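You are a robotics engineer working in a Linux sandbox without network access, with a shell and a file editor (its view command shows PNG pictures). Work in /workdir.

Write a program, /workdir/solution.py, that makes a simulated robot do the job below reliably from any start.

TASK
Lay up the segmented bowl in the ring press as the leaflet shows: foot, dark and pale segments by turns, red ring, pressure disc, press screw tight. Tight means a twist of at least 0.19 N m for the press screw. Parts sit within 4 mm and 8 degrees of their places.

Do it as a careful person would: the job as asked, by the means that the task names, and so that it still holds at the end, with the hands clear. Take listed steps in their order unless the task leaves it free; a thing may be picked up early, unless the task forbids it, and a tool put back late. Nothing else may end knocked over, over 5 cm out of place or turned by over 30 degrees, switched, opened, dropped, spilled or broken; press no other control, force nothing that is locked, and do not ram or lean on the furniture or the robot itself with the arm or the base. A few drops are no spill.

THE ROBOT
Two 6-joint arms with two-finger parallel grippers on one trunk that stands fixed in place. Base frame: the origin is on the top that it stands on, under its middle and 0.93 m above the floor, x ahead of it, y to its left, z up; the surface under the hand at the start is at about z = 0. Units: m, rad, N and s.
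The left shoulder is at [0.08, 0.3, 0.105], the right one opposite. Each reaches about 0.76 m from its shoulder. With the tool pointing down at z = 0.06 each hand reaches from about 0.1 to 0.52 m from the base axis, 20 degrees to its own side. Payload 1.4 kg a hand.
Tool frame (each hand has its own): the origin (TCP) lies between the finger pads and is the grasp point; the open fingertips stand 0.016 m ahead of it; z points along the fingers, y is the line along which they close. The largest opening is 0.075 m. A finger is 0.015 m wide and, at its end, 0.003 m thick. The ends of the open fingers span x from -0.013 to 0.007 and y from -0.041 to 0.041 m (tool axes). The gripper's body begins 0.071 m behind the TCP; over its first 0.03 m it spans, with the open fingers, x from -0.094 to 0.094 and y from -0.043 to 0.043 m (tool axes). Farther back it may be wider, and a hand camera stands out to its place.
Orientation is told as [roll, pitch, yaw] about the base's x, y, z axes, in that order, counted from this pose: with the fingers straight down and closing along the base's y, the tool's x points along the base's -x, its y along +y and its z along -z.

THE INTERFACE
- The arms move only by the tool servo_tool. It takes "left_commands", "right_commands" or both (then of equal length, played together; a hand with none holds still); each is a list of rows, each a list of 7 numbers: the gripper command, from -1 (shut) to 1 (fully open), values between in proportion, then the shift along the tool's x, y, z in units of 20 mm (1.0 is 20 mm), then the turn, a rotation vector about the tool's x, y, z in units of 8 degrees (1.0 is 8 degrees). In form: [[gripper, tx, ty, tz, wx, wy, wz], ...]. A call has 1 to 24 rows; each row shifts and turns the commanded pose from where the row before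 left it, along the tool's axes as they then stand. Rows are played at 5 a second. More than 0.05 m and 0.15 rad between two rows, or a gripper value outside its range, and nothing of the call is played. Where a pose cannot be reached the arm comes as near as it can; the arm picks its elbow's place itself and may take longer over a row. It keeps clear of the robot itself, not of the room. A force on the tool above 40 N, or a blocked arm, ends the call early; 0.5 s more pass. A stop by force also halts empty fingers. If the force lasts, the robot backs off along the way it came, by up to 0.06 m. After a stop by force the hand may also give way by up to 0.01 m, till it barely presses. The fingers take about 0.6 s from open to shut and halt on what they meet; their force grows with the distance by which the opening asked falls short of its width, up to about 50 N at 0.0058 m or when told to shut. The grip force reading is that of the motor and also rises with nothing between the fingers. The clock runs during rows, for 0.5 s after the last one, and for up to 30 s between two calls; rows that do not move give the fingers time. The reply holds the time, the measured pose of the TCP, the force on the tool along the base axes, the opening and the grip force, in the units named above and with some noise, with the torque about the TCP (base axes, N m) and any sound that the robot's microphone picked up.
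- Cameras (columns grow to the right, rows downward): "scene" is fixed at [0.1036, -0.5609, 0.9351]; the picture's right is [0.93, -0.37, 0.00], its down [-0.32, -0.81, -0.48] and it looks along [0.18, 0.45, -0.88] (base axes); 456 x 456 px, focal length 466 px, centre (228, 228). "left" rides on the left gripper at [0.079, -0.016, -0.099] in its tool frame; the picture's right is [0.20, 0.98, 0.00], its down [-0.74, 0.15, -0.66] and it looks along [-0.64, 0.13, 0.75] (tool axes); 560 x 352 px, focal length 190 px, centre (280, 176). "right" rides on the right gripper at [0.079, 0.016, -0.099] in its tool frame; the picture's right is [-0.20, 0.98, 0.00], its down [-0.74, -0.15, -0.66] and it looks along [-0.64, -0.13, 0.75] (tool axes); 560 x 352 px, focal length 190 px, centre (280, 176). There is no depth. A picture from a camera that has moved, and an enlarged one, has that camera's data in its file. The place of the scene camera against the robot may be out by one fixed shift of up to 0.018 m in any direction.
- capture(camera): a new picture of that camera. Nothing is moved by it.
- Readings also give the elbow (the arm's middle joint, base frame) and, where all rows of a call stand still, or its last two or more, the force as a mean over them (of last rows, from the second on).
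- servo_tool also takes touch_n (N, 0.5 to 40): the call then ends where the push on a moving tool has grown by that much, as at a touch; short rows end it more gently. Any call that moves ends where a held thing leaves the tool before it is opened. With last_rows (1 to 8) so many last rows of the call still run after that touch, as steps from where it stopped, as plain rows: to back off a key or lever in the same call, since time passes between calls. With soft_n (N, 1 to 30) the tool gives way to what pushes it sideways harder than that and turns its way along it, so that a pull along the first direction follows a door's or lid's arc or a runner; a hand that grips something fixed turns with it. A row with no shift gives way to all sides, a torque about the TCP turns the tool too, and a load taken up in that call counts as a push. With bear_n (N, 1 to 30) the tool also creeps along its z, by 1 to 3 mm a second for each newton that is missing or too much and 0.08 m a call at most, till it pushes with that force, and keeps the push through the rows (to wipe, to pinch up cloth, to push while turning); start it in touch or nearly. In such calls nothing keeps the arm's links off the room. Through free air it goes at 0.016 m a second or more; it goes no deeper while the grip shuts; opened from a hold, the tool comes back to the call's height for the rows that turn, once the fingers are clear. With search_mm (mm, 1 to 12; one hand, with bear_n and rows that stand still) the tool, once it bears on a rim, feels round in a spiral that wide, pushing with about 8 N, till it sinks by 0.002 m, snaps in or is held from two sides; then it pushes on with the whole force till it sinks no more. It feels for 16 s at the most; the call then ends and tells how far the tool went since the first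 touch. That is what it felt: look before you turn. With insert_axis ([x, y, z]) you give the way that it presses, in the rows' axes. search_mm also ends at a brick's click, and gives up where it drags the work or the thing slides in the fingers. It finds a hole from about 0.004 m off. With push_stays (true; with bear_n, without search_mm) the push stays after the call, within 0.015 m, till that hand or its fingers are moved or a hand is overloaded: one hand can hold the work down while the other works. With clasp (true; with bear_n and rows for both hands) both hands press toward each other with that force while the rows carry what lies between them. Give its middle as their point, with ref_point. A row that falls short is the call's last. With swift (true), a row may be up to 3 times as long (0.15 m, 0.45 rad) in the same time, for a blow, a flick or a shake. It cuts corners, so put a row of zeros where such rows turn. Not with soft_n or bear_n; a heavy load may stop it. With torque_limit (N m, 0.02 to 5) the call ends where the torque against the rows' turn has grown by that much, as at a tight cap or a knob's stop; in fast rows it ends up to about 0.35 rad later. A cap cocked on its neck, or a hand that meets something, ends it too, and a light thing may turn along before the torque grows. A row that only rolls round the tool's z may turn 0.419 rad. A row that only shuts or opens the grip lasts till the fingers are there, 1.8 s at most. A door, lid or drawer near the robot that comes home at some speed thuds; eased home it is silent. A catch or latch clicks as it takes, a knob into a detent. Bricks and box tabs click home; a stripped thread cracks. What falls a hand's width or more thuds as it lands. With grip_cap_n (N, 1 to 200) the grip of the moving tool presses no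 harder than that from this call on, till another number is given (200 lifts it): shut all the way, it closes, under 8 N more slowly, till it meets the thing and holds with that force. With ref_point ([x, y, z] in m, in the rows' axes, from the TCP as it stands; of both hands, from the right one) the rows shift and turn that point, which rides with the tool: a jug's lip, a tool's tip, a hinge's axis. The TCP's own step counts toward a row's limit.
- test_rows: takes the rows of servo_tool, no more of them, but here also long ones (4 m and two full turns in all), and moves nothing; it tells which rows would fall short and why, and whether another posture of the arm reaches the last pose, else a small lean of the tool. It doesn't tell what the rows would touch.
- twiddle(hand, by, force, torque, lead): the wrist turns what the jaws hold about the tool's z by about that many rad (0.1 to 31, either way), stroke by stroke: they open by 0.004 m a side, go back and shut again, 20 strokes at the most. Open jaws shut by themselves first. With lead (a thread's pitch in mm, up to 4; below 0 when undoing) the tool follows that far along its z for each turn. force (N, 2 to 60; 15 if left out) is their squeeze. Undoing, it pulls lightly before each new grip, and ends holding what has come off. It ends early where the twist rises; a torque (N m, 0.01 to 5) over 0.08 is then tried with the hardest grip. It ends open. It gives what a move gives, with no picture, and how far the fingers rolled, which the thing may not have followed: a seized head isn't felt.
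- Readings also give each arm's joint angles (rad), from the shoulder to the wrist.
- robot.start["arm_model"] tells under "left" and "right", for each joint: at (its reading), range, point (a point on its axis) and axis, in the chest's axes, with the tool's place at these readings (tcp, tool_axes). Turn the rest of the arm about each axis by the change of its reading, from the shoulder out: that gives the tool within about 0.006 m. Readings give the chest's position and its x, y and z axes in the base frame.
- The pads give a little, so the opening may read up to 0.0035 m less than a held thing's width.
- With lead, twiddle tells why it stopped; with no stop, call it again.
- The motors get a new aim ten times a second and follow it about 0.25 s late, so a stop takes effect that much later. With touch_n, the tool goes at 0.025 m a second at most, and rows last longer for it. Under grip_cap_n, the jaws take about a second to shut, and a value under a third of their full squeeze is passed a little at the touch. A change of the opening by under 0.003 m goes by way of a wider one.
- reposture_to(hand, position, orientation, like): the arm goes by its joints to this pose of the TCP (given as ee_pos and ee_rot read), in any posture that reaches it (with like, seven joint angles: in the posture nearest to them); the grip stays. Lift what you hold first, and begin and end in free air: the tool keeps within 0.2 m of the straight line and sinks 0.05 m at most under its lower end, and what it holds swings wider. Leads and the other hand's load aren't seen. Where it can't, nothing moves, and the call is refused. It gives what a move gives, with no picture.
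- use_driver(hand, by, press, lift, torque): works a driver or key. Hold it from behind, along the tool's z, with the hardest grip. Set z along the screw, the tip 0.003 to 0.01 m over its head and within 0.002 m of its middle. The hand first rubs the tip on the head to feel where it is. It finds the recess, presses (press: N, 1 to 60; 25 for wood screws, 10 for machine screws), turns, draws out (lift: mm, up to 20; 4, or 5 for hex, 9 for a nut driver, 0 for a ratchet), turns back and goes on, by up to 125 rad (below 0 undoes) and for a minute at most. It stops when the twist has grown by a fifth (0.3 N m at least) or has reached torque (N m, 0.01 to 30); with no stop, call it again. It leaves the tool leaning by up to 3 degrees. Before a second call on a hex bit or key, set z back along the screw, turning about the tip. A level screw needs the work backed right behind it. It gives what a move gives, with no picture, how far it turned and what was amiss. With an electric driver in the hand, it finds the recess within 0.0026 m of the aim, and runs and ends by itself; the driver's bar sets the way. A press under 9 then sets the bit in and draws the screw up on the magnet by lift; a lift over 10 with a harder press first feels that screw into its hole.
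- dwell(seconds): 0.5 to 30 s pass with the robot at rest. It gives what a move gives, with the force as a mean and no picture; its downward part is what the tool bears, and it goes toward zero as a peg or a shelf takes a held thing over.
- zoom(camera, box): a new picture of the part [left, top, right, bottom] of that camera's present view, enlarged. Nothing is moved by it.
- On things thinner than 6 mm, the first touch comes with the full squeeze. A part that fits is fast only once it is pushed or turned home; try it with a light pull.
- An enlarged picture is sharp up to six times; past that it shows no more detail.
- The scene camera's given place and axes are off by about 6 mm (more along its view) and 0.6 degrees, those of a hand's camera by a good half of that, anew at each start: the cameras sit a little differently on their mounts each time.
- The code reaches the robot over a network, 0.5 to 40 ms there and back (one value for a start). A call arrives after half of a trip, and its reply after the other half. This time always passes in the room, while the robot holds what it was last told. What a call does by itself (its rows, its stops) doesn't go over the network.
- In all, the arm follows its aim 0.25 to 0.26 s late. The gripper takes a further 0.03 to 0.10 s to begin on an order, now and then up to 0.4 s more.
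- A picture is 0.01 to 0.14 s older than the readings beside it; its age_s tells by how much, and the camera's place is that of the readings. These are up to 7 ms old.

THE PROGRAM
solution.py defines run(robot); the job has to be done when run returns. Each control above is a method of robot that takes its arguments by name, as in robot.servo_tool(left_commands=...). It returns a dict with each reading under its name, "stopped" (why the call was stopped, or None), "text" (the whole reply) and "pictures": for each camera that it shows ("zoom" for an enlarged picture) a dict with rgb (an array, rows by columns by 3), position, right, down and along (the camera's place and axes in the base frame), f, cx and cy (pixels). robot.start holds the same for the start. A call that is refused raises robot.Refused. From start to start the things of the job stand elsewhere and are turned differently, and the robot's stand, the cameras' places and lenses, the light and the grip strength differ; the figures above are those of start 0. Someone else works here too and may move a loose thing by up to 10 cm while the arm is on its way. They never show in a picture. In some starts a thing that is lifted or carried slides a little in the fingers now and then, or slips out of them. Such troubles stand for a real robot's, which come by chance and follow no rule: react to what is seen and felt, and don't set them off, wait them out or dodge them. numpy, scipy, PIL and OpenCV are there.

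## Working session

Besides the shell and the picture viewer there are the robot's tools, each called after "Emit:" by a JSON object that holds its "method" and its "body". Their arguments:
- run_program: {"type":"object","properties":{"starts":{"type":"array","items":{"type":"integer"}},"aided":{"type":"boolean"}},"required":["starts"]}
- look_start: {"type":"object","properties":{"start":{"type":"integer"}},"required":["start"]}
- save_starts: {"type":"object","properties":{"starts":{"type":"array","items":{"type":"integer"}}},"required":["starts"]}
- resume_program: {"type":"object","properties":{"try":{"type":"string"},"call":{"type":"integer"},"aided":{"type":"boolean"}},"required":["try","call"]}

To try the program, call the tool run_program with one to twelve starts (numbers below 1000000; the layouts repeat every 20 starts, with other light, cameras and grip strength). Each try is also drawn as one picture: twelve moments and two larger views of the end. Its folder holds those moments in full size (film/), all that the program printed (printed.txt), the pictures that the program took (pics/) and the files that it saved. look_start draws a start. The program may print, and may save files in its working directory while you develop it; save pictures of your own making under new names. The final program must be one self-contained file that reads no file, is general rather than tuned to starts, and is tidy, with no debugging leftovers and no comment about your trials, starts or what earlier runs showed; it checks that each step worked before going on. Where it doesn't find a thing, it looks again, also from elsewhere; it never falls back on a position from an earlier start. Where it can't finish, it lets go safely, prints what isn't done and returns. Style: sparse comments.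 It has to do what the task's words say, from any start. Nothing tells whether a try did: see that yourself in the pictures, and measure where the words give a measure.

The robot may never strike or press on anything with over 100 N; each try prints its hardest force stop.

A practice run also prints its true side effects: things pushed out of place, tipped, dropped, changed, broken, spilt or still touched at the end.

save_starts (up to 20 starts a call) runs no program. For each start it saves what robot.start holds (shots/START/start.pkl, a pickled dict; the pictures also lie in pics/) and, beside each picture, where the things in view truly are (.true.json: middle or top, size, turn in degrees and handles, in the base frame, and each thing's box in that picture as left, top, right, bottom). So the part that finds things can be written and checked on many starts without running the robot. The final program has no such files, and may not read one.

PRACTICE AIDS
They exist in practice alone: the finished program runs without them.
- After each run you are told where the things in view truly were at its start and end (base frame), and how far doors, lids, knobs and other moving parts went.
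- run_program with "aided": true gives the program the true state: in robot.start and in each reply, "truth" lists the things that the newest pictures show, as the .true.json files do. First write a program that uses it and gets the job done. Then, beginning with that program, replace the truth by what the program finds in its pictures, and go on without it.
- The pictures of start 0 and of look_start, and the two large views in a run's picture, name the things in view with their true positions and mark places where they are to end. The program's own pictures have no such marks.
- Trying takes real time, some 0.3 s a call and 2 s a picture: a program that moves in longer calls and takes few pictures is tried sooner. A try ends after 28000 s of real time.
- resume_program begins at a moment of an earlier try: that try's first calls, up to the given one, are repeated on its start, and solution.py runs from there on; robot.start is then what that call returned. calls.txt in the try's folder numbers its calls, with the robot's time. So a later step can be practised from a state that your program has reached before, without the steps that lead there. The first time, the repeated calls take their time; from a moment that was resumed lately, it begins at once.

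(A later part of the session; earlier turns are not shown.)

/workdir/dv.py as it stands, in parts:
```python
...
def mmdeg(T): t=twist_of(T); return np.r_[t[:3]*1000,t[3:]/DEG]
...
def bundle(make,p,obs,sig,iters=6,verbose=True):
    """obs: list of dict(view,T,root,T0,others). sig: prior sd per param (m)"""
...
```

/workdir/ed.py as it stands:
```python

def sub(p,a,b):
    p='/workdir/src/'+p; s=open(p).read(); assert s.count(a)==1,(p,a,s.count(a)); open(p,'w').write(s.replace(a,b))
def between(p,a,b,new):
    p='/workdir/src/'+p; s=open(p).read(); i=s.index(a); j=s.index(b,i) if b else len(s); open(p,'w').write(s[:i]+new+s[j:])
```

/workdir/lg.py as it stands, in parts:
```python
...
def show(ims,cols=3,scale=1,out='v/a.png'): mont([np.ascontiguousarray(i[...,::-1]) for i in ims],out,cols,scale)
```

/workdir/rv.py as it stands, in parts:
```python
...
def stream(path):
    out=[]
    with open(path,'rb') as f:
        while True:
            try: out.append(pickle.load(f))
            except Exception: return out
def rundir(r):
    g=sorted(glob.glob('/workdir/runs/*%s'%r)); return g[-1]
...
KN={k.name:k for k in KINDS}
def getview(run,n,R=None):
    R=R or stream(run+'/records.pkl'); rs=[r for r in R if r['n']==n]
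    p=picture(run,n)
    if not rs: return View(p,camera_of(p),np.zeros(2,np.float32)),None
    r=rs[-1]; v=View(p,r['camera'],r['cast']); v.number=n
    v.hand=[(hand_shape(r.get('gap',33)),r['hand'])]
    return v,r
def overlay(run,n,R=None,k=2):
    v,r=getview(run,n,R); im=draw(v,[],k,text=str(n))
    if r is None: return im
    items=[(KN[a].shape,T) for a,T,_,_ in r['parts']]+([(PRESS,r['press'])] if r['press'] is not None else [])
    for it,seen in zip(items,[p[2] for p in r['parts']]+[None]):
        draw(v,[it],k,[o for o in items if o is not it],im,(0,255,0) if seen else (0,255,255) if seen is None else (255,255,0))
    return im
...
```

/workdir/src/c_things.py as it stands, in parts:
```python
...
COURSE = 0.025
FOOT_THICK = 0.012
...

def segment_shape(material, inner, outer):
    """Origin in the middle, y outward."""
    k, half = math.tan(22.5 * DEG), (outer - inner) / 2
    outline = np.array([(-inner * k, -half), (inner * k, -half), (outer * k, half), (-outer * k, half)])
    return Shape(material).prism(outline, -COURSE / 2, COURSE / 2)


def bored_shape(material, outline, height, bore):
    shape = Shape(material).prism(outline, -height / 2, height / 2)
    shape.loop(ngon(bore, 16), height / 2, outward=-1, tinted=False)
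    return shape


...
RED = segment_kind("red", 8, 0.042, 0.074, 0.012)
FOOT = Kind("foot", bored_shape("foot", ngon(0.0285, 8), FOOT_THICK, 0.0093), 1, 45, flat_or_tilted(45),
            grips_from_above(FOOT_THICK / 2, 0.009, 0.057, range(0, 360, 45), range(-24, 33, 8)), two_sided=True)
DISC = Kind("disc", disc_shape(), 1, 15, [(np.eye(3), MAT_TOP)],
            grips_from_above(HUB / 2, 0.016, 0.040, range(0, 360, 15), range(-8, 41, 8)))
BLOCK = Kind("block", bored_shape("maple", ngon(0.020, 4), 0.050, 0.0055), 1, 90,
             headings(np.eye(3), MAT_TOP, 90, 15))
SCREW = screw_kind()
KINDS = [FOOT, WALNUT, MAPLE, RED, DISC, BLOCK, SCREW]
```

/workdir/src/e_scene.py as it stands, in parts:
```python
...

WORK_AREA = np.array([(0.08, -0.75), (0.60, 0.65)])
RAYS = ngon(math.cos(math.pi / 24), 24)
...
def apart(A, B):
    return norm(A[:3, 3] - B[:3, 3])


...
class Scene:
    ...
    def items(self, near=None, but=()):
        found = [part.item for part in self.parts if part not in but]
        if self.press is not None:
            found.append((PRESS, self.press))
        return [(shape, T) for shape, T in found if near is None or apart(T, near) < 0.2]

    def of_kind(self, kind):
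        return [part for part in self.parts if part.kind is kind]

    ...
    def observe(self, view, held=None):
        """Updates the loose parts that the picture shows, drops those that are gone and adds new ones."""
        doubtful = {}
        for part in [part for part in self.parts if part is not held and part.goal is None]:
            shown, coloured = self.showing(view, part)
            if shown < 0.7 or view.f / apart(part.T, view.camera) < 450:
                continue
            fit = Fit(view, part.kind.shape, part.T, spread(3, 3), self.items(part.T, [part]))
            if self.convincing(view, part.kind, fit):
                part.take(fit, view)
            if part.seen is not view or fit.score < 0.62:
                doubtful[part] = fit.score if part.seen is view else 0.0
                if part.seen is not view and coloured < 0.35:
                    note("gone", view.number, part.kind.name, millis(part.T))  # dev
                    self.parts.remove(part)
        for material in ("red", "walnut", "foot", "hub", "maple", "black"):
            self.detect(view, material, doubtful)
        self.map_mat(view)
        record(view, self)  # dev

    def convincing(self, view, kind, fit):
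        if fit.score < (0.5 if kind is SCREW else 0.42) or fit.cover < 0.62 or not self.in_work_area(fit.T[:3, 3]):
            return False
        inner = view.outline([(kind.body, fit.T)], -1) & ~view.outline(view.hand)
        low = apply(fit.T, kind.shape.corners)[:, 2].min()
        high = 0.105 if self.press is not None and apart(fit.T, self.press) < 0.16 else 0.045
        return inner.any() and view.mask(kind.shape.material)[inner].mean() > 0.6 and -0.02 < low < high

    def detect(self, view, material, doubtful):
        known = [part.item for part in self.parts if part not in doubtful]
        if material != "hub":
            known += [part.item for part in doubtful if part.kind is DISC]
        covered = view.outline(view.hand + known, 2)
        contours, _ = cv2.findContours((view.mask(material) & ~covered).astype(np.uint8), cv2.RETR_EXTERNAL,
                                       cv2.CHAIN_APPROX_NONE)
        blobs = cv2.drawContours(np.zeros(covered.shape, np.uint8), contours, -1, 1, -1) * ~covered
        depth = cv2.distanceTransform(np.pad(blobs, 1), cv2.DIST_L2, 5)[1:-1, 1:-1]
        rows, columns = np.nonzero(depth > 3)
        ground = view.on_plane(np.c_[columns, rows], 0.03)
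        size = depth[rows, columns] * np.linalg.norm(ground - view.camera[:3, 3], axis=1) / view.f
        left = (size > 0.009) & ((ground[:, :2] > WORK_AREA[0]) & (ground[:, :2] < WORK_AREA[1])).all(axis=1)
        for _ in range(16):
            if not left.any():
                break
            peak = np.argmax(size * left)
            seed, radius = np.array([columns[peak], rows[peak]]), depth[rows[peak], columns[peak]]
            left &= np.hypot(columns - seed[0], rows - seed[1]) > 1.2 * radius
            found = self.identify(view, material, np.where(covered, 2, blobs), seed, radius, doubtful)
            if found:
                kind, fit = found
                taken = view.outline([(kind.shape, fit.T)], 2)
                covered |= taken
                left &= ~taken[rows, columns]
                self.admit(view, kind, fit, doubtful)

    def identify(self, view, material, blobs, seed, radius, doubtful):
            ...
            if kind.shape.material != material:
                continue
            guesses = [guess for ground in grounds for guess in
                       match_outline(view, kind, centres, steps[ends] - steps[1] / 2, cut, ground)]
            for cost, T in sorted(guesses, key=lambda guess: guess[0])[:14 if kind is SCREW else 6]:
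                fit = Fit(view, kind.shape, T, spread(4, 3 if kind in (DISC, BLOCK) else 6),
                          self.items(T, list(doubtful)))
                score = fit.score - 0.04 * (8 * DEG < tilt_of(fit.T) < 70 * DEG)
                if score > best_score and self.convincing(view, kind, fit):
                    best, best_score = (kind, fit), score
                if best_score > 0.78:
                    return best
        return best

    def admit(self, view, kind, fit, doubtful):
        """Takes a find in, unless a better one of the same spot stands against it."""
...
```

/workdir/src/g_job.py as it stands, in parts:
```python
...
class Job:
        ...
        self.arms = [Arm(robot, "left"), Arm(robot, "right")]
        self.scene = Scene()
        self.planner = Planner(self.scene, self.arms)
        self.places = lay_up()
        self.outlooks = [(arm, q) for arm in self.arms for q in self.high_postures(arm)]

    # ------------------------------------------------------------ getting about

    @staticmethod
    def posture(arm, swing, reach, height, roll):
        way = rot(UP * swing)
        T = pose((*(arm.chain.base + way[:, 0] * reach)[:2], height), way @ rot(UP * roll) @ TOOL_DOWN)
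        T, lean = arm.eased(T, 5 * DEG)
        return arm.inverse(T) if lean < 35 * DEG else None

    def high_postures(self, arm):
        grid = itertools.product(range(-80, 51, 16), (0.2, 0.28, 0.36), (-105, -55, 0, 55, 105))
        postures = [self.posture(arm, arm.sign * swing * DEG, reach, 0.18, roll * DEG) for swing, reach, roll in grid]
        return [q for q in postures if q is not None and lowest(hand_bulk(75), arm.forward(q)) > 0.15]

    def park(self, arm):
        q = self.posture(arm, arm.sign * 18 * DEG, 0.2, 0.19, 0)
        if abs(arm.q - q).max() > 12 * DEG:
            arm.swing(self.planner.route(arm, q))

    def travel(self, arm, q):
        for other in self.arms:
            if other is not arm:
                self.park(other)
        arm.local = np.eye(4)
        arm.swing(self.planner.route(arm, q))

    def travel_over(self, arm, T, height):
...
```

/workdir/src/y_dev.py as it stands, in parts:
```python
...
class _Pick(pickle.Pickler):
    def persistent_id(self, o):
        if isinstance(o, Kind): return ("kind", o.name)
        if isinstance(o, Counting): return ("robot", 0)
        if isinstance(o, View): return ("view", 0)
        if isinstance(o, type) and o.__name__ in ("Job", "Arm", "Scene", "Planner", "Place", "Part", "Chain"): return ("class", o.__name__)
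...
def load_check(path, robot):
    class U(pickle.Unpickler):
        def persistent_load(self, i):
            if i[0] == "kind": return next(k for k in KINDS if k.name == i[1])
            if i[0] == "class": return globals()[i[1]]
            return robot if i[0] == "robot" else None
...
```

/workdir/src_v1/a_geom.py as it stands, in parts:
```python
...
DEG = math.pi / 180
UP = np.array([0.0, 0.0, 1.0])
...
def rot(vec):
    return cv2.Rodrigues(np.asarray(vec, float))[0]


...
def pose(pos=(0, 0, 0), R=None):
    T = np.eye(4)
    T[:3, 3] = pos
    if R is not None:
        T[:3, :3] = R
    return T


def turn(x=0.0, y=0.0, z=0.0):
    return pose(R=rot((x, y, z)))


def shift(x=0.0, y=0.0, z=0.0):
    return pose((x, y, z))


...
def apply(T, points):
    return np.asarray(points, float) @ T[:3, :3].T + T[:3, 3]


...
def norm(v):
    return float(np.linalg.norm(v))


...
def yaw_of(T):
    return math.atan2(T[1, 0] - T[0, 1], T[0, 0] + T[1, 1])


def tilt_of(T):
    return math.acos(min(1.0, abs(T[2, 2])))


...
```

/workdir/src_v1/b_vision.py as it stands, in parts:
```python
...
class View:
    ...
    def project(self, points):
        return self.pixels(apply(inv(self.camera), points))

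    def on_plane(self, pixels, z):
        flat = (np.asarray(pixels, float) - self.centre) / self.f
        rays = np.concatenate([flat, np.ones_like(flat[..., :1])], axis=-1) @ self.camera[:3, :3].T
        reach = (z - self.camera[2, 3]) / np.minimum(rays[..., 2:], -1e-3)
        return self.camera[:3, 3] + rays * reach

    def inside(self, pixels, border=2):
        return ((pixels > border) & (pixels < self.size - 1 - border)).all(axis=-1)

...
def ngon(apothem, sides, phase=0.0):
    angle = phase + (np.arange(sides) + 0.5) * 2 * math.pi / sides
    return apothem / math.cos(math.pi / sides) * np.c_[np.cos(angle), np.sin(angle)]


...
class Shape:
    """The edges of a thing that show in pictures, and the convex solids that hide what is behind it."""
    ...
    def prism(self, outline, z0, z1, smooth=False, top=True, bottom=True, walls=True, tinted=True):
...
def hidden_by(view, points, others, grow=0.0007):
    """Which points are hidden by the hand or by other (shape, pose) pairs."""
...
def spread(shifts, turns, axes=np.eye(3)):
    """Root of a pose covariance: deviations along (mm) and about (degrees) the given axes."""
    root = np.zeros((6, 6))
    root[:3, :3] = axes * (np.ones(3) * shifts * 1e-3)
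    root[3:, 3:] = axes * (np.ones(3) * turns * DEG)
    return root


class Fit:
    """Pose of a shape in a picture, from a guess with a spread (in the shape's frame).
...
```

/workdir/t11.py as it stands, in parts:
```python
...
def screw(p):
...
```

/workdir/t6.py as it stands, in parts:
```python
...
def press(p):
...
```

Emit:
{"method": "run_program", "body": {"starts": [0,3,4,5], "aided": true}}

```text
start 0: the program crashed; ended at 177 s after 124 calls; force stops 0; side effects: none; picture: runs/015_start0/film.png
truly, at the start (base frame, m): eight-sided bowl foot middle [0.443, 0.14, 0.018], turned 93.0 degrees; walnut bowl segment middle [0.188, 0.055, 0.013], turned 101.0 degrees; maple bowl segment middle [0.265, 0.23, 0.025], turned -90.0 degrees; walnut bowl segment middle [0.227, 0.344, 0.025], turned -139.0 degrees; maple bowl segment middle [0.29, 0.141, 0.025], turned -2.0 degrees; walnut bowl segment middle [0.335, 0.23, 0.025], turned -90.0 degrees; maple bowl segment middle [0.335, 0.315, 0.025], turned -90.0 degrees; walnut bowl segment middle [0.405, 0.236, 0.025], turned -90.0 degrees; maple bowl segment middle [0.43, 0.311, 0.025], turned 93.0 degrees; red bowl segment middle [0.178, -0.149, 0.013], turned 22.0 degrees; red bowl segment middle [0.269, -0.239, 0.025], turned 123.0 degrees; red bowl segment middle [0.182, -0.294, 0.013], turned 44.0 degrees; red bowl segment middle [0.241, -0.431, 0.013], turned 62.0 degrees; red bowl segment middle [0.358, -0.152, 0.025], turned 0.0 degrees; red bowl segment middle [0.358, -0.217, 0.025], turned 0.0 degrees; red bowl segment middle [0.358, -0.282, 0.025], turned 0.0 degrees
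truly, at the end (base frame, m): eight-sided bowl foot middle [0.36, -0.01, 0.048], turned 45.0 degrees; walnut bowl segment middle [0.188, 0.055, 0.013], turned 101.0 degrees; maple bowl segment middle [0.265, 0.23, 0.025], turned -90.0 degrees; walnut bowl segment middle [0.227, 0.344, 0.025], turned -139.0 degrees; maple bowl segment middle [0.29, 0.141, 0.025], turned -2.0 degrees; walnut bowl segment middle [0.335, 0.23, 0.025], turned -90.0 degrees; maple bowl segment middle [0.335, 0.315, 0.025], turned -90.0 degrees; walnut bowl segment middle [0.405, 0.236, 0.025], turned -90.0 degrees; maple bowl segment middle [0.43, 0.311, 0.025], turned 94.0 degrees; red bowl segment middle [0.269, -0.239, 0.025], turned 123.0 degrees; red bowl segment middle [0.182, -0.294, 0.013], turned 44.0 degrees; red bowl segment middle [0.241, -0.431, 0.013], turned 62.0 degrees; red bowl segment middle [0.358, -0.152, 0.025], turned 0.0 degrees; red bowl segment middle [0.358, -0.217, 0.025], turned 0.0 degrees; red bowl segment middle [0.358, -0.282, 0.025], turned 0.0 degrees; red bowl segment middle [0.349, -0.421, 0.013], turned -147.0 degrees
Traceback (most recent call last):
  File "solution.py", line 1836, in run
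    job.work()
    ~~~~~~~~^^
  File "solution.py", line 1757, in work
    checkpoint(self)  # dev
    ~~~~~~~~~~^^^^^^
  File "solution.py", line 1811, in checkpoint
    _Pick(f).dump((job, job.robot.start))
    ~~~~~~~~~~~~~^^^^^^^^^^^^^^^^^^^^^^^^
_pickle.PicklingError: Can't pickle <class '<run_path>.Grip'>: import of module '<run_path>' failed

start 3: the program crashed; ended at 83 s after 64 calls; force stops 0; side effects: none; picture: runs/015_start3/film.png
truly, at the start (base frame, m): eight-sided bowl foot middle [0.41, 0.047, 0.018], turned -90.0 degrees; walnut bowl segment middle [0.211, 0.028, 0.025], turned -62.0 degrees; maple bowl segment middle [0.171, 0.137, 0.013], turned -75.0 degrees; walnut bowl segment middle [0.199, 0.22, 0.02], turned -82.0 degrees; maple bowl segment middle [0.335, 0.045, 0.025], turned -90.0 degrees; walnut bowl segment middle [0.339, 0.111, 0.025], turned 172.0 degrees; maple bowl segment middle [0.333, 0.263, 0.025], turned -161.0 degrees; walnut bowl segment middle [0.405, 0.136, 0.025], turned -90.0 degrees; maple bowl segment middle [0.405, 0.22, 0.025], turned -90.0 degrees; red bowl segment middle [0.265, -0.317, 0.025], turned 0.0 degrees; red bowl segment middle [0.28, -0.418, 0.025], turned -55.0 degrees; red bowl segment middle [0.169, -0.449, 0.013], turned 82.0 degrees; red bowl segment middle [0.358, -0.252, 0.025], turned 0.0 degrees; red bowl segment middle [0.358, -0.317, 0.025], turned 0.0 degrees; red bowl segment middle [0.358, -0.382, 0.025], turned 0.0 degrees; red bowl segment middle [0.32, -0.505, 0.019], turned -31.0 degrees
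truly, at the end (base frame, m): eight-sided bowl foot middle [0.36, -0.11, 0.048], turned -90.0 degrees; walnut bowl segment middle [0.211, 0.028, 0.025], turned -62.0 degrees; maple bowl segment middle [0.171, 0.137, 0.013], turned -75.0 degrees; walnut bowl segment middle [0.2, 0.22, 0.02], turned -84.0 degrees; maple bowl segment middle [0.335, 0.045, 0.025], turned -90.0 degrees; walnut bowl segment middle [0.339, 0.111, 0.025], turned 172.0 degrees; maple bowl segment middle [0.333, 0.263, 0.025], turned -161.0 degrees; walnut bowl segment middle [0.405, 0.136, 0.025], turned -90.0 degrees; maple bowl segment middle [0.405, 0.22, 0.025], turned -90.0 degrees; red bowl segment middle [0.18, -0.243, 0.017], turned -163.0 degrees; red bowl segment middle [0.265, -0.317, 0.025], turned 0.0 degrees; red bowl segment middle [0.28, -0.418, 0.025], turned -55.0 degrees; red bowl segment middle [0.169, -0.449, 0.013], turned 82.0 degrees; red bowl segment middle [0.358, -0.252, 0.025], turned 0.0 degrees; red bowl segment middle [0.358, -0.317, 0.025], turned 0.0 degrees; red bowl segment middle [0.358, -0.382, 0.025], turned 0.0 degrees
Traceback (most recent call last):
  File "solution.py", line 1836, in run
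    job.work()
    ~~~~~~~~^^
  File "solution.py", line 1757, in work
    checkpoint(self)  # dev
    ~~~~~~~~~~^^^^^^
  File "solution.py", line 1811, in checkpoint
    _Pick(f).dump((job, job.robot.start))
    ~~~~~~~~~~~~~^^^^^^^^^^^^^^^^^^^^^^^^
_pickle.PicklingError: Can't pickle <class '<run_path>.Grip'>: import of module '<run_path>' failed

start 4: the program crashed; ended at 104 s after 87 calls; force stops 0; side effects: none; picture: runs/015_start4/film.png
truly, at the start (base frame, m): eight-sided bowl foot middle [0.436, 0.15, 0.018], turned 94.0 degrees; walnut bowl segment middle [0.191, 0.165, 0.018], turned -42.0 degrees; maple bowl segment middle [0.179, 0.249, 0.017], turned -77.0 degrees; walnut bowl segment middle [0.216, 0.392, 0.017], turned -2.0 degrees; maple bowl segment middle [0.352, 0.159, 0.025], turned 2.0 degrees; walnut bowl segment middle [0.337, 0.238, 0.025], turned 86.0 degrees; maple bowl segment middle [0.34, 0.379, 0.021], turned -68.0 degrees; walnut bowl segment middle [0.405, 0.236, 0.025], turned -90.0 degrees; maple bowl segment middle [0.443, 0.365, 0.025], turned -102.0 degrees; red bowl segment middle [0.254, -0.162, 0.025], turned -167.0 degrees; red bowl segment middle [0.265, -0.217, 0.025], turned 0.0 degrees; red bowl segment middle [0.183, -0.353, 0.016], turned -5.0 degrees; red bowl segment middle [0.251, -0.412, 0.013], turned 155.0 degrees; red bowl segment middle [0.338, -0.154, 0.025], turned 155.0 degrees; red bowl segment middle [0.358, -0.217, 0.025], turned 0.0 degrees; red bowl segment middle [0.344, -0.283, 0.025], turned 169.0 degrees
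truly, at the end (base frame, m): eight-sided bowl foot middle [0.36, -0.01, 0.048], turned 90.0 degrees; walnut bowl segment middle [0.191, 0.165, 0.018], turned -42.0 degrees; maple bowl segment middle [0.179, 0.249, 0.017], turned -77.0 degrees; walnut bowl segment middle [0.216, 0.392, 0.017], turned -2.0 degrees; maple bowl segment middle [0.352, 0.159, 0.025], turned 2.0 degrees; walnut bowl segment middle [0.337, 0.238, 0.025], turned 86.0 degrees; walnut bowl segment middle [0.405, 0.236, 0.025], turned -90.0 degrees; red bowl segment middle [0.254, -0.162, 0.025], turned -167.0 degrees; red bowl segment middle [0.265, -0.217, 0.025], turned 0.0 degrees; red bowl segment middle [0.183, -0.353, 0.016], turned -5.0 degrees; red bowl segment middle [0.251, -0.412, 0.013], turned 155.0 degrees; red bowl segment middle [0.338, -0.154, 0.025], turned 155.0 degrees; red bowl segment middle [0.358, -0.217, 0.025], turned 0.0 degrees; red bowl segment middle [0.344, -0.283, 0.025], turned 169.0 degrees; red bowl segment middle [0.385, -0.425, 0.013], turned -44.0 degrees; pressure disc middle [0.493, -0.22, 0.029], turned -90.0 degrees
Traceback (most recent call last):
  File "solution.py", line 1836, in run
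    job.work()
    ~~~~~~~~^^
  File "solution.py", line 1757, in work
    checkpoint(self)  # dev
    ~~~~~~~~~~^^^^^^
  File "solution.py", line 1811, in checkpoint
    _Pick(f).dump((job, job.robot.start))
    ~~~~~~~~~~~~~^^^^^^^^^^^^^^^^^^^^^^^^
_pickle.PicklingError: Can't pickle <class '<run_path>.Grip'>: import of module '<run_path>' failed

start 5: the program crashed; ended at 257 s after 210 calls; force stops 0; side effects: none; picture: runs/015_start5/film.png
truly, at the start (base frame, m): eight-sided bowl foot middle [0.462, -0.057, 0.018], turned 158.0 degrees; walnut bowl segment middle [0.236, -0.04, 0.025], turned 99.0 degrees; maple bowl segment middle [0.194, 0.053, 0.019], turned -150.0 degrees; walnut bowl segment middle [0.237, 0.194, 0.017], turned 141.0 degrees; maple bowl segment middle [0.355, -0.054, 0.025], turned 144.0 degrees; walnut bowl segment middle [0.335, 0.03, 0.025], turned -90.0 degrees; maple bowl segment middle [0.335, 0.115, 0.025], turned -90.0 degrees; walnut bowl segment middle [0.405, 0.036, 0.025], turned -90.0 degrees; maple bowl segment middle [0.384, 0.213, 0.013], turned -97.0 degrees; red bowl segment middle [0.279, -0.35, 0.025], turned 161.0 degrees; red bowl segment middle [0.173, -0.373, 0.013], turned 50.0 degrees; red bowl segment middle [0.179, -0.461, 0.017], turned -127.0 degrees; red bowl segment middle [0.178, -0.589, 0.013], turned 46.0 degrees; red bowl segment middle [0.358, -0.352, 0.025], turned 0.0 degrees; red bowl segment middle [0.358, -0.417, 0.025], turned 0.0 degrees; red bowl segment middle [0.358, -0.482, 0.025], turned 0.0 degrees
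truly, at the end (base frame, m): eight-sided bowl foot middle [0.36, -0.21, 0.048], turned 91.0 degrees; walnut bowl segment middle [0.236, -0.04, 0.025], turned 99.0 degrees; maple bowl segment middle [0.194, 0.053, 0.018], turned -150.0 degrees; walnut bowl segment middle [0.237, 0.194, 0.017], turned 142.0 degrees; maple bowl segment middle [0.355, -0.054, 0.025], turned 144.0 degrees; walnut bowl segment middle [0.335, 0.03, 0.025], turned -90.0 degrees; maple bowl segment middle [0.335, 0.115, 0.025], turned -90.0 degrees; walnut bowl segment middle [0.405, 0.036, 0.025], turned -90.0 degrees; maple bowl segment middle [0.384, 0.213, 0.013], turned -97.0 degrees; red bowl segment middle [0.279, -0.35, 0.025], turned 161.0 degrees; red bowl segment middle [0.173, -0.373, 0.013], turned 50.0 degrees; red bowl segment middle [0.179, -0.461, 0.017], turned -126.0 degrees; red bowl segment middle [0.178, -0.589, 0.013], turned 46.0 degrees; red bowl segment middle [0.358, -0.352, 0.025], turned 0.0 degrees; red bowl segment middle [0.358, -0.417, 0.025], turned 0.0 degrees; red bowl segment middle [0.358, -0.482, 0.025], turned 0.0 degrees
Traceback (most recent call last):
  File "solution.py", line 1836, in run
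    job.work()
    ~~~~~~~~^^
  File "solution.py", line 1757, in work
    checkpoint(self)  # dev
    ~~~~~~~~~~^^^^^^
  File "solution.py", line 1811, in checkpoint
    _Pick(f).dump((job, job.robot.start))
    ~~~~~~~~~~~~~^^^^^^^^^^^^^^^^^^^^^^^^
_pickle.PicklingError: Can't pickle <class '<run_path>.Grip'>: import of module '<run_path>' failed
```

```bash
cd /workdir; python - <<'E'
from ed import *
sub('y_dev.py','''        if isinstance(o, Counting)''','''        if isinstance(o, Grip): return ("grip", next((k.name, k.grips.index(o)) for k in KINDS if o in k.grips))
        if isinstance(o, Counting)''')
sub('y_dev.py','''            if i[0] == "class"''','''            if i[0] == "grip": return next(k for k in KINDS if k.name == i[1][0]).grips[i[1][1]]
            if i[0] == "class"''')
E
for s in 0 3 4 5; do echo == $s; grep -E "MOVE|TROUBLE|CHECK|seat|no move|stopped|missing|screw|block|disc" runs/015_start$s/notes.txt | cut -c1-150 | head -30; done
```

```text
== 0
found 37 block [488.1 253.1 34.3 -0.3 0.3 0.9] 0.614 0
found 42 screw [92.2 -322.9 41.4 63.1 48.8 -49.0] 0.504 0
found 48 disc [486.2 -214.3 32.6 2.4 -2.9 -0.3] 0.594 0
press [352.8 -9.5 42.0 0.0 0.0 0.3] missing () 20
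CHECKPOINT 0 call 47 t 56.6 cpu 7.95
MOVE 56.6 47 foot left [434.6 136.0 13.5 -0.4 -0.0 -133.3] 28 1.89 False
seat [0.7 0.3 3.8 0.0 0.1 -0.2] (0.8 -2 4.2)
seat [0.2 0.7 3.7 1.9 2.6 0.2] (0.8 -2 5.9)
seat [0.3 -2.5 3.8 -0.3 0.2 0.0] (1.1 -0.9 6.1)
seat [0.1 -2.2 3.7 1.2 1.4 -0.6] (0.4 -1 3)
seat [-0.0 -1.8 3.8 -0.4 0.5 0.1] (-0.7 1.1 3.3)
seat [-0.1 -1.2 3.5 2.8 1.3 -0.3] (-0.2 0 4.8)
seat [-0.2 -0.6 3.8 0.1 0.6 0.2] (-1.6 0.7 2.9)
stopped left stopped in row 3 (left hand): it sank and bears again, or is held from two sides; the commanded pose is now the measured one
seat [-0.1 0.1 -0.5 0.0 0.6 0.1] (-0.5 0.2 0.3)
CHECKPOINT 1 call 124 t 177 cpu 10.7
== 3
found 36 block [492.8 149.1 36.6 0.0 -0.8 -0.2] 0.772 0
found 36 screw [508.2 36.0 44.2 34.3 72.7 -58.0] 0.623 0
found 38 disc [485.4 -321.0 32.4 3.3 -2.6 -0.4] 0.631 0
found 41 disc [91.9 -659.9 28.4 10.7 2.9 0.1] 0.465 0
press [352.5 -111.1 42.0 0.0 0.0 -0.2] missing () 21
CHECKPOINT 0 call 43 t 46.5 cpu 6.6
MOVE 46.5 43 foot right [402.8 43.7 14.3 0.0 0.5 86.8] 61 2.27 False
seat [-0.4 0.9 4.0 0.4 -0.2 0.2] (-0.9 0.5 5.6)
seat [-0.2 -0.0 0.2 -1.6 -1.4 0.0] (0.8 1.5 7.7)
CHECKPOINT 1 call 64 t 82.8 cpu 8.27
== 4
found 36 block [487.1 256.5 34.2 0.1 -0.3 1.0] 0.63 0
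found 41 disc [489.4 -216.2 39.8 0.2 -3.5 -1.0] 0.609 0
found 58 screw [96.1 412.7 38.0 -8.8 79.7 10.0] 0.628 0
press [355.9 -8.1 42.0 0.0 0.0 0.8] missing () 20
CHECKPOINT 0 call 61 t 63.4 cpu 9.77
MOVE 63.4 61 foot left [430.8 151.5 15.7 -0.3 -0.3 5.6] 60 1.85 False
found 64 disc [493.3 -548.1 31.3 10.4 0.4 0.0] 0.558 0
seat [0.9 0.5 3.9 -0.3 -0.2 0.2] (1.6 -1.7 7)
seat [0.1 0.3 0.0 -1.5 -0.5 -0.1] (-1.8 1.1 5.2)
CHECKPOINT 1 call 87 t 104 cpu 11.5
== 5
found 38 disc [475.1 -427.3 37.1 -1.5 -3.4 0.0] 0.682 0
found 52 block [490.3 44.8 36.3 -0.2 -0.4 -1.5] 0.674 1
found 64 disc [479.4 -425.7 35.9 0.8 -0.4 -0.3] 0.622 1
found 64 screw [94.6 215.4 40.4 -3.7 83.9 21.2] 0.632 0
found 67 disc [476.4 -429.1 40.0 0.0 -0.3 -0.0] 0.649 1
found 71 screw [484.8 41.6 115.4 1.2 0.8 28.2] 0.592 0
press [348.3 -214.3 42.0 0.0 0.0 -1.3] missing () 23
CHECKPOINT 0 call 107 t 94.1 cpu 17.9
MOVE 94.1 107 foot right [454.6 -61.9 17.8 -0.2 -0.2 157.3] 52 1.9 False
seat [0.1 1.0 4.0 0.1 -0.1 -0.2] (-0.9 0.7 6.1)
seat [0.2 0.5 3.6 -2.4 -0.5 -0.9] (-0.3 -1.4 5.2)
seat [0.4 1.5 4.0 0.2 -0.1 0.1] (1.6 1.2 6.4)
seat [0.3 1.1 3.9 -2.3 -0.4 -0.9] (-0.3 -1.4 4.7)
seat [-0.4 2.3 4.0 0.5 0.0 0.1] (1 0 9.2)
seat [-0.2 2.0 3.7 -1.9 -0.8 -1.2] (-0.1 -0.7 5.7)
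seat [0.8 1.6 3.9 0.1 0.0 0.0] (1.3 1.1 6.2)
seat [0.7 1.3 3.9 -1.7 -0.6 -1.1] (-0.8 -0.8 4.2)
TROUBLE the part does not go into its place
found 182 screw [101.5 241.7 38.9 -8.2 93.1 24.7] 0.662 0
MOVE 221 187 foot right [291.9 -91.8 18.0 -0.4 -0.2 150.5] 52 3.27 False
seat [0.1 -0.3 3.8 -0.5 -0.0 0.0] (-0.3 0.3 3.7)
seat [-0.2 0.4 -0.4 -0.6 -0.0 0.9] (1.8 2.3 6.7)
CHECKPOINT 1 call 210 t 257 cpu 23.7
```

```bash
cd /workdir; cat > t24.py <<'E'
from rv import *
ims=[]
for a in sys.argv[1:]:
    r,n=a.split(':'); ims.append(overlay(rundir(r),int(n)))
show(ims,2 if len(ims)<=4 else 3,0.6 if len(ims)<=4 else 0.47)
E
python t24.py 015_start0:37 015_start0:42 015_start3:41 015_start4:58 015_start4:64 015_start5:71 && echo ok
```

```text
ok
```

View /workdir/v/a.png

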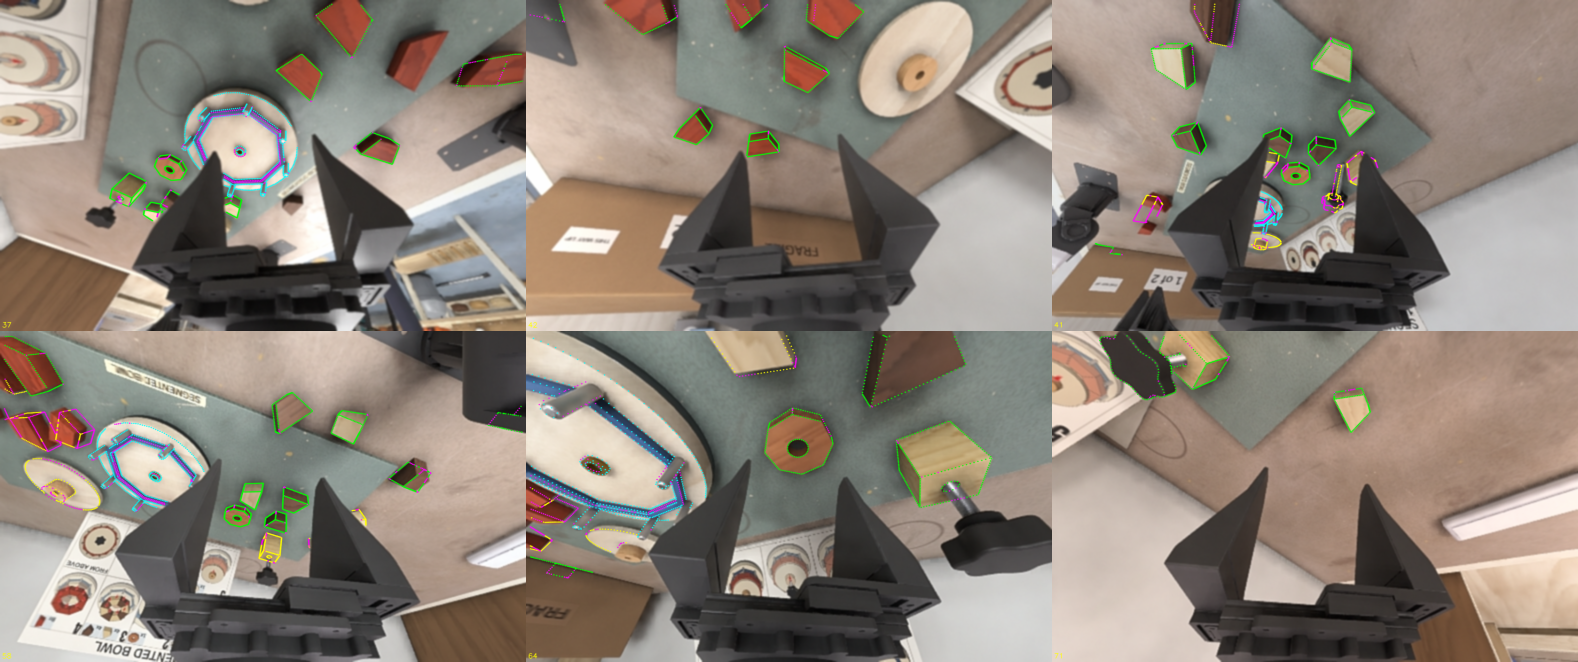

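```bash
cd /workdir; cat > t25.py <<'E'
from rv import *
seen=set()
for run in sorted(glob.glob('runs/015*')):
    for n,name,k,r in stream(run+'/replies.pkl'):
        tr=r.get('truth')
        if tr is None: continue
        if isinstance(tr,dict): tr=tr.get('things',tr)
        for t in tr:
            if 'segment' in t['name'] and 'red' not in t['name']: continue
            key=(t['name'],run if 'segment' not in t['name'] and 'foot' not in t['name'] else '')
            if key not in seen: seen.add(key); print(run[-7:],n,name,{a:b for a,b in t.items() if a!='box'})
E
python t25.py
```

```text
_start0 1 servo_tool {'name': 'eight-sided bowl foot', 'centre': [0.443, 0.14, 0.018], 'size': [0.057, 0.057, 0.012], 'yaw': 93.0, 'tilt': 0, 'foot_top_z': [0.012, 0.024]}
_start0 1 servo_tool {'name': 'red bowl segment', 'centre': [0.178, -0.149, 0.013], 'size': [0.061, 0.032, 0.025], 'yaw': 22.0, 'tilt': 0, 'foot_top_z': [0.0, 0.025]}
_start5 97 capture {'name': 'pressure disc', 'centre': [0.493, -0.42, 0.029], 'size': [0.136, 0.136, 0.034], 'yaw': -90.0, 'tilt': 0, 'foot_top_z': [0.012, 0.046]}
```

```bash
cd /workdir; cat > t26.py <<'E'
from rv import *
rows=[]
for run in sorted(glob.glob('runs/015*'))+['runs/008_start0']:
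    for r in stream(run+'/records.pkl'):
        for name,T,seen,sc in r['parts']:
            if seen and name in('red','maple','walnut','foot','block') and tilt_of(T)<0.08 and sc>0.6 and 0.25<T[0,3]<0.55 and abs(T[1,3]-r['press'][1,3])<0.33 and apart(T,r['press'])>0.11:
                z0={'foot':0.018,'block':0.037}.get(name,0.0245)
                c=r['camera'][:3,3]; d=norm(T[:3,3]-c)
                if abs(T[2,3]-z0)<0.012: rows.append((name,d,(T[2,3]-z0)/(T[2,3]-c[2])*100,run[-10:],(T[2,3]-z0)*1000))
for name in('red','maple','walnut','foot','block'):
    for lo,hi in((0,.16),(.16,.22),(.22,.3),(.3,.5)):
        v=np.array([(r[2],r[4]) for r in rows if r[0]==name and lo<r[1]<hi])
        if len(v): print(name,lo,hi,len(v),'range%% %.2f sd %.2f  dz %.1f'%(np.median(v[:,0]),v[:,0].std(),np.median(v[:,1])))
for run in sorted({r[3] for r in rows}): print(run,np.median([r[2] for r in rows if r[3]==run]))
E
python t26.py
```

```text
red 0.16 0.22 14 range% 3.36 sd 0.43  dz -4.6
red 0.22 0.3 33 range% 1.82 sd 0.58  dz -4.5
red 0.3 0.5 44 range% 2.01 sd 0.49  dz -4.9
maple 0.16 0.22 12 range% 1.68 sd 1.02  dz -2.6
maple 0.22 0.3 17 range% 1.58 sd 0.65  dz -3.3
maple 0.3 0.5 24 range% 1.66 sd 0.77  dz -4.3
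walnut 0 0.16 1 range% 2.79 sd 0.00  dz -3.9
walnut 0.16 0.22 8 range% 1.67 sd 0.69  dz -2.4
walnut 0.22 0.3 15 range% 2.00 sd 0.66  dz -4.1
walnut 0.3 0.5 32 range% 2.19 sd 0.40  dz -5.4
foot 0.16 0.22 7 range% 0.16 sd 0.52  dz -0.2
foot 0.22 0.3 1 range% 1.33 sd 0.00  dz -3.3
foot 0.3 0.5 28 range% 0.90 sd 0.48  dz -2.3
block 0.16 0.22 2 range% 1.78 sd 0.43  dz -2.2
block 0.22 0.3 6 range% 0.56 sd 1.76  dz -1.1
block 0.3 0.5 13 range% 1.11 sd 0.66  dz -2.5
008_start0 2.2397005544367814
015_start0 1.4962001731888452
015_start3 1.6238930787030228
015_start4 1.7193230498733196
015_start5 1.8322308919516022
```

```bash
cd /workdir; cat > t27.py <<'E'
from rv import *
def seg(mat):
    def make(p):
        k=math.tan(22.5*DEG); h=p['w']/2
        a=(p['mid']-h)*k-p['ia']; b=(p['mid']+h)*k-p['ib']
        return Shape(mat).prism(np.array([(-a,-h),(a,-h),(b,h),(-b,h)]),-0.0125+p['bot'],0.0125-p['top'])
    return make
for name,mid,w in(('red',.058,.032),('maple',.0455,.033),('walnut',.0455,.033)):
  for dmax in (0.24,0.4):
    obs=[]
    for run in sorted(glob.glob('/workdir/runs/015*')):
        R=stream(run+'/records.pkl')
        for r in R:
            for nm,T,seen,sc in r['parts']:
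                if nm==name and seen and tilt_of(T)<0.08 and sc>0.6 and 0.25<T[0,3]<0.55 and abs(T[1,3]-r['press'][1,3])<0.33 and apart(T,r['press'])>0.11 and abs(T[2,3]-0.022)<0.008 and apart(T,r['camera'])<dmax:
                    v,_=getview(run,r['n'],R); c=r['camera'][:3,3]
                    P=c+(T[:3,3]-c)*(0.0245-c[2])/(T[2,3]-c[2]); T0=pose(P,rot(UP*yaw_of(T)))
                    obs.append(dict(view=v,T=T0,T0=T0,root=spread((3,3,0.5),(0.5,0.5,3)),others=[(KN[a].shape,U) for a,U,_,_ in r['parts'] if U is not T]))
    print(name,dmax,len(obs),end=' ')
    bundle(seg(name),dict(mid=mid,w=w,ia=0,ib=0,top=0,bot=0),obs,dict(mid=0,bot=0,w=.001,ia=.001,ib=.001,top=.001))
E
python t27.py
```

```text
red 0.24 0 score nan w=32.00(1.00) ia=0.00(1.00) ib=0.00(1.00) top=0.00(1.00)
red 0.4 68 score 0.836 w=31.63(0.03) ia=0.46(0.03) ib=0.50(0.03) top=0.83(0.06)
maple 0.24 3 score 0.770 w=33.18(0.17) ia=0.04(0.16) ib=0.14(0.18) top=0.72(0.20)
maple 0.4 30 score 0.772 w=32.77(0.05) ia=0.20(0.06) ib=0.48(0.05) top=0.69(0.08)
walnut 0.24 5 score 0.780 w=32.82(0.13) ia=0.35(0.12) ib=0.39(0.08) top=0.61(0.14)
walnut 0.4 40 score 0.746 w=32.67(0.06) ia=0.33(0.04) ib=0.39(0.04) top=0.85(0.07)
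numpy/_core/fromnumeric.py:3860: RuntimeWarning: Mean of empty slice.
  return _methods._mean(a, axis=axis, dtype=dtype,
numpy/_core/_methods.py:144: RuntimeWarning: invalid value encountered in scalar divide
  ret = ret.dtype.type(ret / rcount)
```

```bash
cd /workdir; python - <<'E'
from ed import *
between('c_things.py','def segment_shape','def bored_shape','''def segment_shape(material, inner, outer):
    """Origin in the middle, y outward. The edges are eased a little."""
    half = (outer - inner) / 2 - 0.00016
    short, long = (apothem * math.tan(22.5 * DEG) - 0.0004 for apothem in (inner, outer))
    outline = np.array([(-short, -half), (short, -half), (long, half), (-long, half)])
    return Shape(material).prism(outline, 0.00035 - COURSE / 2, COURSE / 2 - 0.00035)


''')
sub('c_things.py','ngon(0.0285, 8), FOOT_THICK, 0.0093','ngon(0.0284, 8), FOOT_THICK - 0.0004, 0.0093')
sub('c_things.py','ngon(0.020, 4), 0.050, 0.0055','ngon(0.0198, 4), 0.0496, 0.0055')
sub('e_scene.py','WORK_AREA = np.array([(0.08, -0.75), (0.60, 0.65)])','WORK_AREA = np.array([(0.09, -0.75), (0.60, 0.65)])')
sub('e_scene.py','''        ground = view.on_plane(np.c_[columns, rows], 0.03)
        size = depth[rows, columns] * np.linalg.norm(ground - view.camera[:3, 3], axis=1) / view.f
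        left = (size > 0.009) & ((ground[:, :2] > WORK_AREA[0]) & (ground[:, :2] < WORK_AREA[1])).all(axis=1)
''','''        size = np.zeros(len(rows))
        for height in (0.11, 0.03) if material == "black" else (0.03,):
            ground = view.on_plane(np.c_[columns, rows], height)
            within = ((ground[:, :2] > WORK_AREA[0]) & (ground[:, :2] < WORK_AREA[1])).all(axis=1)
            size[within] = (depth[rows, columns] * np.linalg.norm(ground - view.camera[:3, 3], axis=1) / view.f)[within]
        left = size > 0.007 + 0.002 * (material != "black")
''')
sub('e_scene.py','''                if score > best_score and self.convincing(view, kind, fit):''','''                if score > best_score and self.convincing(view, kind, fit) and self.in_full_view(view, kind, fit):''')
sub('e_scene.py','''    def detect(self''','''    @staticmethod
    def in_full_view(view, kind, fit):
        """Whether enough of a new find shows to tell it from scraps of other things."""
        points = apply(fit.T, kind.shape.corners)
        clear = view.inside(view.project(points)) & ~hidden_by(view, points, ())
        return clear.mean() >= (0.7 if kind in (DISC, SCREW) else 0.5)

    def find_screw_in_block(self, view):
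        for block in self.of_kind(BLOCK):
            if block.seen is view and not any(apart(screw.T, block.T) < 0.1 for screw in self.of_kind(SCREW)):
                guesses = [block.T @ shift(z=0.077) @ turn(z=yaw * DEG) for yaw in (0, 20, 40)]
                fit = max((Fit(view, SCREW.shape, T, spread(3, (3, 3, 10)), self.items(T)) for T in guesses),
                          key=lambda fit: fit.score)
                if self.convincing(view, SCREW, fit) and self.in_full_view(view, SCREW, fit):
                    self.admit(view, SCREW, fit, {})

    def detect(self''')
sub('e_scene.py','''        for material in ("red", "walnut", "foot", "hub", "maple", "black"):
            self.detect(view, material, doubtful)
''','''        for material in ("red", "walnut", "foot", "hub", "maple"):
            self.detect(view, material, doubtful)
        self.find_screw_in_block(view)
        self.detect(view, "black", doubtful)
''')
E
cat > t28.py <<'E'
"""replay observe() on the recorded survey views"""
from rv import *
import dv
for a in sys.argv[1:]:
    run=rundir(a); R=stream(run+'/records.pkl'); S=Scene(); print('==',a); t=time.time()
    held={int(l.split()[1]) for l in open(run+'/notes.txt') if l.split()[0] in('hold','near','laid')}
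    for r in R:
        if r['n'] in held: break
        v,_=getview(run,r['n'],R); S.press=r['press']; before={id(p) for p in S.parts}
        S.observe(v)
        for p in S.parts:
            if id(p) not in before and p.kind.count==1: print(r['n'],p.kind.name,mmdeg(p.T),'%.2f'%p.score)
    print({k.name:len(S.of_kind(k)) for k in KINDS},time.time()-t)
E
python t28.py 015_start0 015_start3 015_start4 015_start5
```

```text
== 015_start0Traceback (most recent call last):
  File "/workdir/t28.py", line 6, in <module>
    held={int(l.split()[1]) for l in open(run+'/notes.txt') if l.split()[0] in('hold','near','laid')}
                                                               ~~~~~~~~~^^^
IndexError: list index out of range
```

```bash
cd /workdir; sed -i "s/if l.split()\[0\] in(/if l.strip() and l.split()[0] in(/" t28.py; python t28.py 015_start0 015_start3 015_start4 015_start5
```

```text
== 015_start0
37 foot [ 436.4  143.4   15.     0.5    0.6 -132. ] 0.68
37 block [487.7 251.1  35.4  -0.3   0.4   1.1] 0.62
37 screw [488.3 253.1 110.5   0.   -1.6  27. ] 0.55
48 disc [ 486.2 -214.3   32.6    2.4   -2.9   -0.3] 0.59
{'foot': 1, 'walnut': 5, 'maple': 4, 'red': 9, 'disc': 1, 'block': 1, 'screw': 1} 6.1641013622283936
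== 015_start3
36 foot [405.2  45.5  18.    1.9  -0.4  89.8] 0.73
36 block [491.3 147.8  37.8   0.   -0.8  -0.3] 0.77
36 screw [508.3  36.1  44.1  34.2  72.7 -58. ] 0.62
38 disc [ 485.4 -321.    32.4    3.3   -2.6   -0.4] 0.63
{'foot': 1, 'walnut': 4, 'maple': 4, 'red': 8, 'disc': 1, 'block': 1, 'screw': 1} 4.194186210632324
== 015_start4
36 foot [429.7 157.6  13.7   1.1  -1.1 141.4] 0.74
36 block [486.7 254.6  35.4   0.1  -0.2   1.1] 0.64
36 screw [486.6 254.2 111.2   0.4  -0.7  29.2] 0.58
41 disc [ 489.4 -216.2   39.8    0.2   -3.5   -1. ] 0.61
64 disc [ 493.3 -548.1   31.3   10.4    0.4    0. ] 0.56
{'foot': 1, 'walnut': 4, 'maple': 4, 'red': 8, 'disc': 2, 'block': 1, 'screw': 1} 8.399723768234253
== 015_start5
36 foot [455.5 -62.3  15.5  -1.3   1.6 169.8] 0.67
38 disc [ 475.1 -427.3   37.1   -1.5   -3.4    0. ] 0.68
52 block [488.2  43.7  38.1   0.   -0.6  -1.3] 0.68
52 screw [487.1  43.  113.5  -0.1  -1.   28.6] 0.66
{'foot': 1, 'walnut': 4, 'maple': 4, 'red': 11, 'disc': 1, 'block': 1, 'screw': 1} 21.43495488166809
```

```bash
cd /workdir; cat >> t28.py <<'E'
    tr=[t for n,name,k,r in stream(run+'/replies.pkl')[:110] for t in r.get('truth',[])]
    off=S.press[:3,3]-np.array([0.36,round(S.press[1,3]+0.01,1)-0.01,0.042]); used={}
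    for p in S.parts:
        if p.kind.count==1: continue
        c=[(norm(np.array(t['centre'])+off-p.T[:3,3]),tuple(t['centre'])) for t in tr if t['name'].startswith(p.kind.name)]
        d,c=min(c)
        if d>0.012 or c in used: print('  odd',p.kind.name,mmdeg(p.T),'%.2f'%p.score,p.seen.number,'nearest',c,round(d*1000))
        used[c]=p
E
python t28.py 015_start0 015_start5 | grep -E "odd|=="
```

```text
== 015_start0
  odd red [ 342.6 -418.8    9.5    0.4   -3.6 -147.4] 0.78 42 nearest (0.241, -0.431, 0.013) 109
  odd walnut [186.7  85.2  34.   25.4 -24.2  76.1] 0.59 45 nearest (0.188, 0.055, 0.013) 37
  odd red [ 175.4 -162.4   29.9  -13.6  -32.6  -66.6] 0.42 48 nearest (0.178, -0.149, 0.013) 22
  odd walnut [177.9  50.9  14.7   0.2   1.4 102.6] 0.75 48 nearest (0.188, 0.055, 0.013) 6
== 015_start5
  odd red [ 329.2 -468.8   36.     7.2    2.4  110.9] 0.53 36 nearest (0.358, -0.482, 0.025) 27
  odd red [ 325.2 -345.    56.5   -3.1   85.2   24.8] 0.57 52 nearest (0.358, -0.352, 0.025) 40
  odd red [ 351.4 -344.    30.3  -10.8   33.5  -44.2] 0.64 36 nearest (0.358, -0.352, 0.025) 14
  odd red [ 340.7 -486.9   23.1   -0.3   -0.6   -1.6] 0.82 68 nearest (0.358, -0.482, 0.025) 6
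  odd red [ 346.7 -360.2   16.   -14.6   -8.    -1.5] 0.81 78 nearest (0.358, -0.352, 0.025) 10
  odd maple [200.5  40.9  23.9 -35.4 -21.5  60.9] 0.60 108 nearest (0.194, 0.053, 0.019) 20
```

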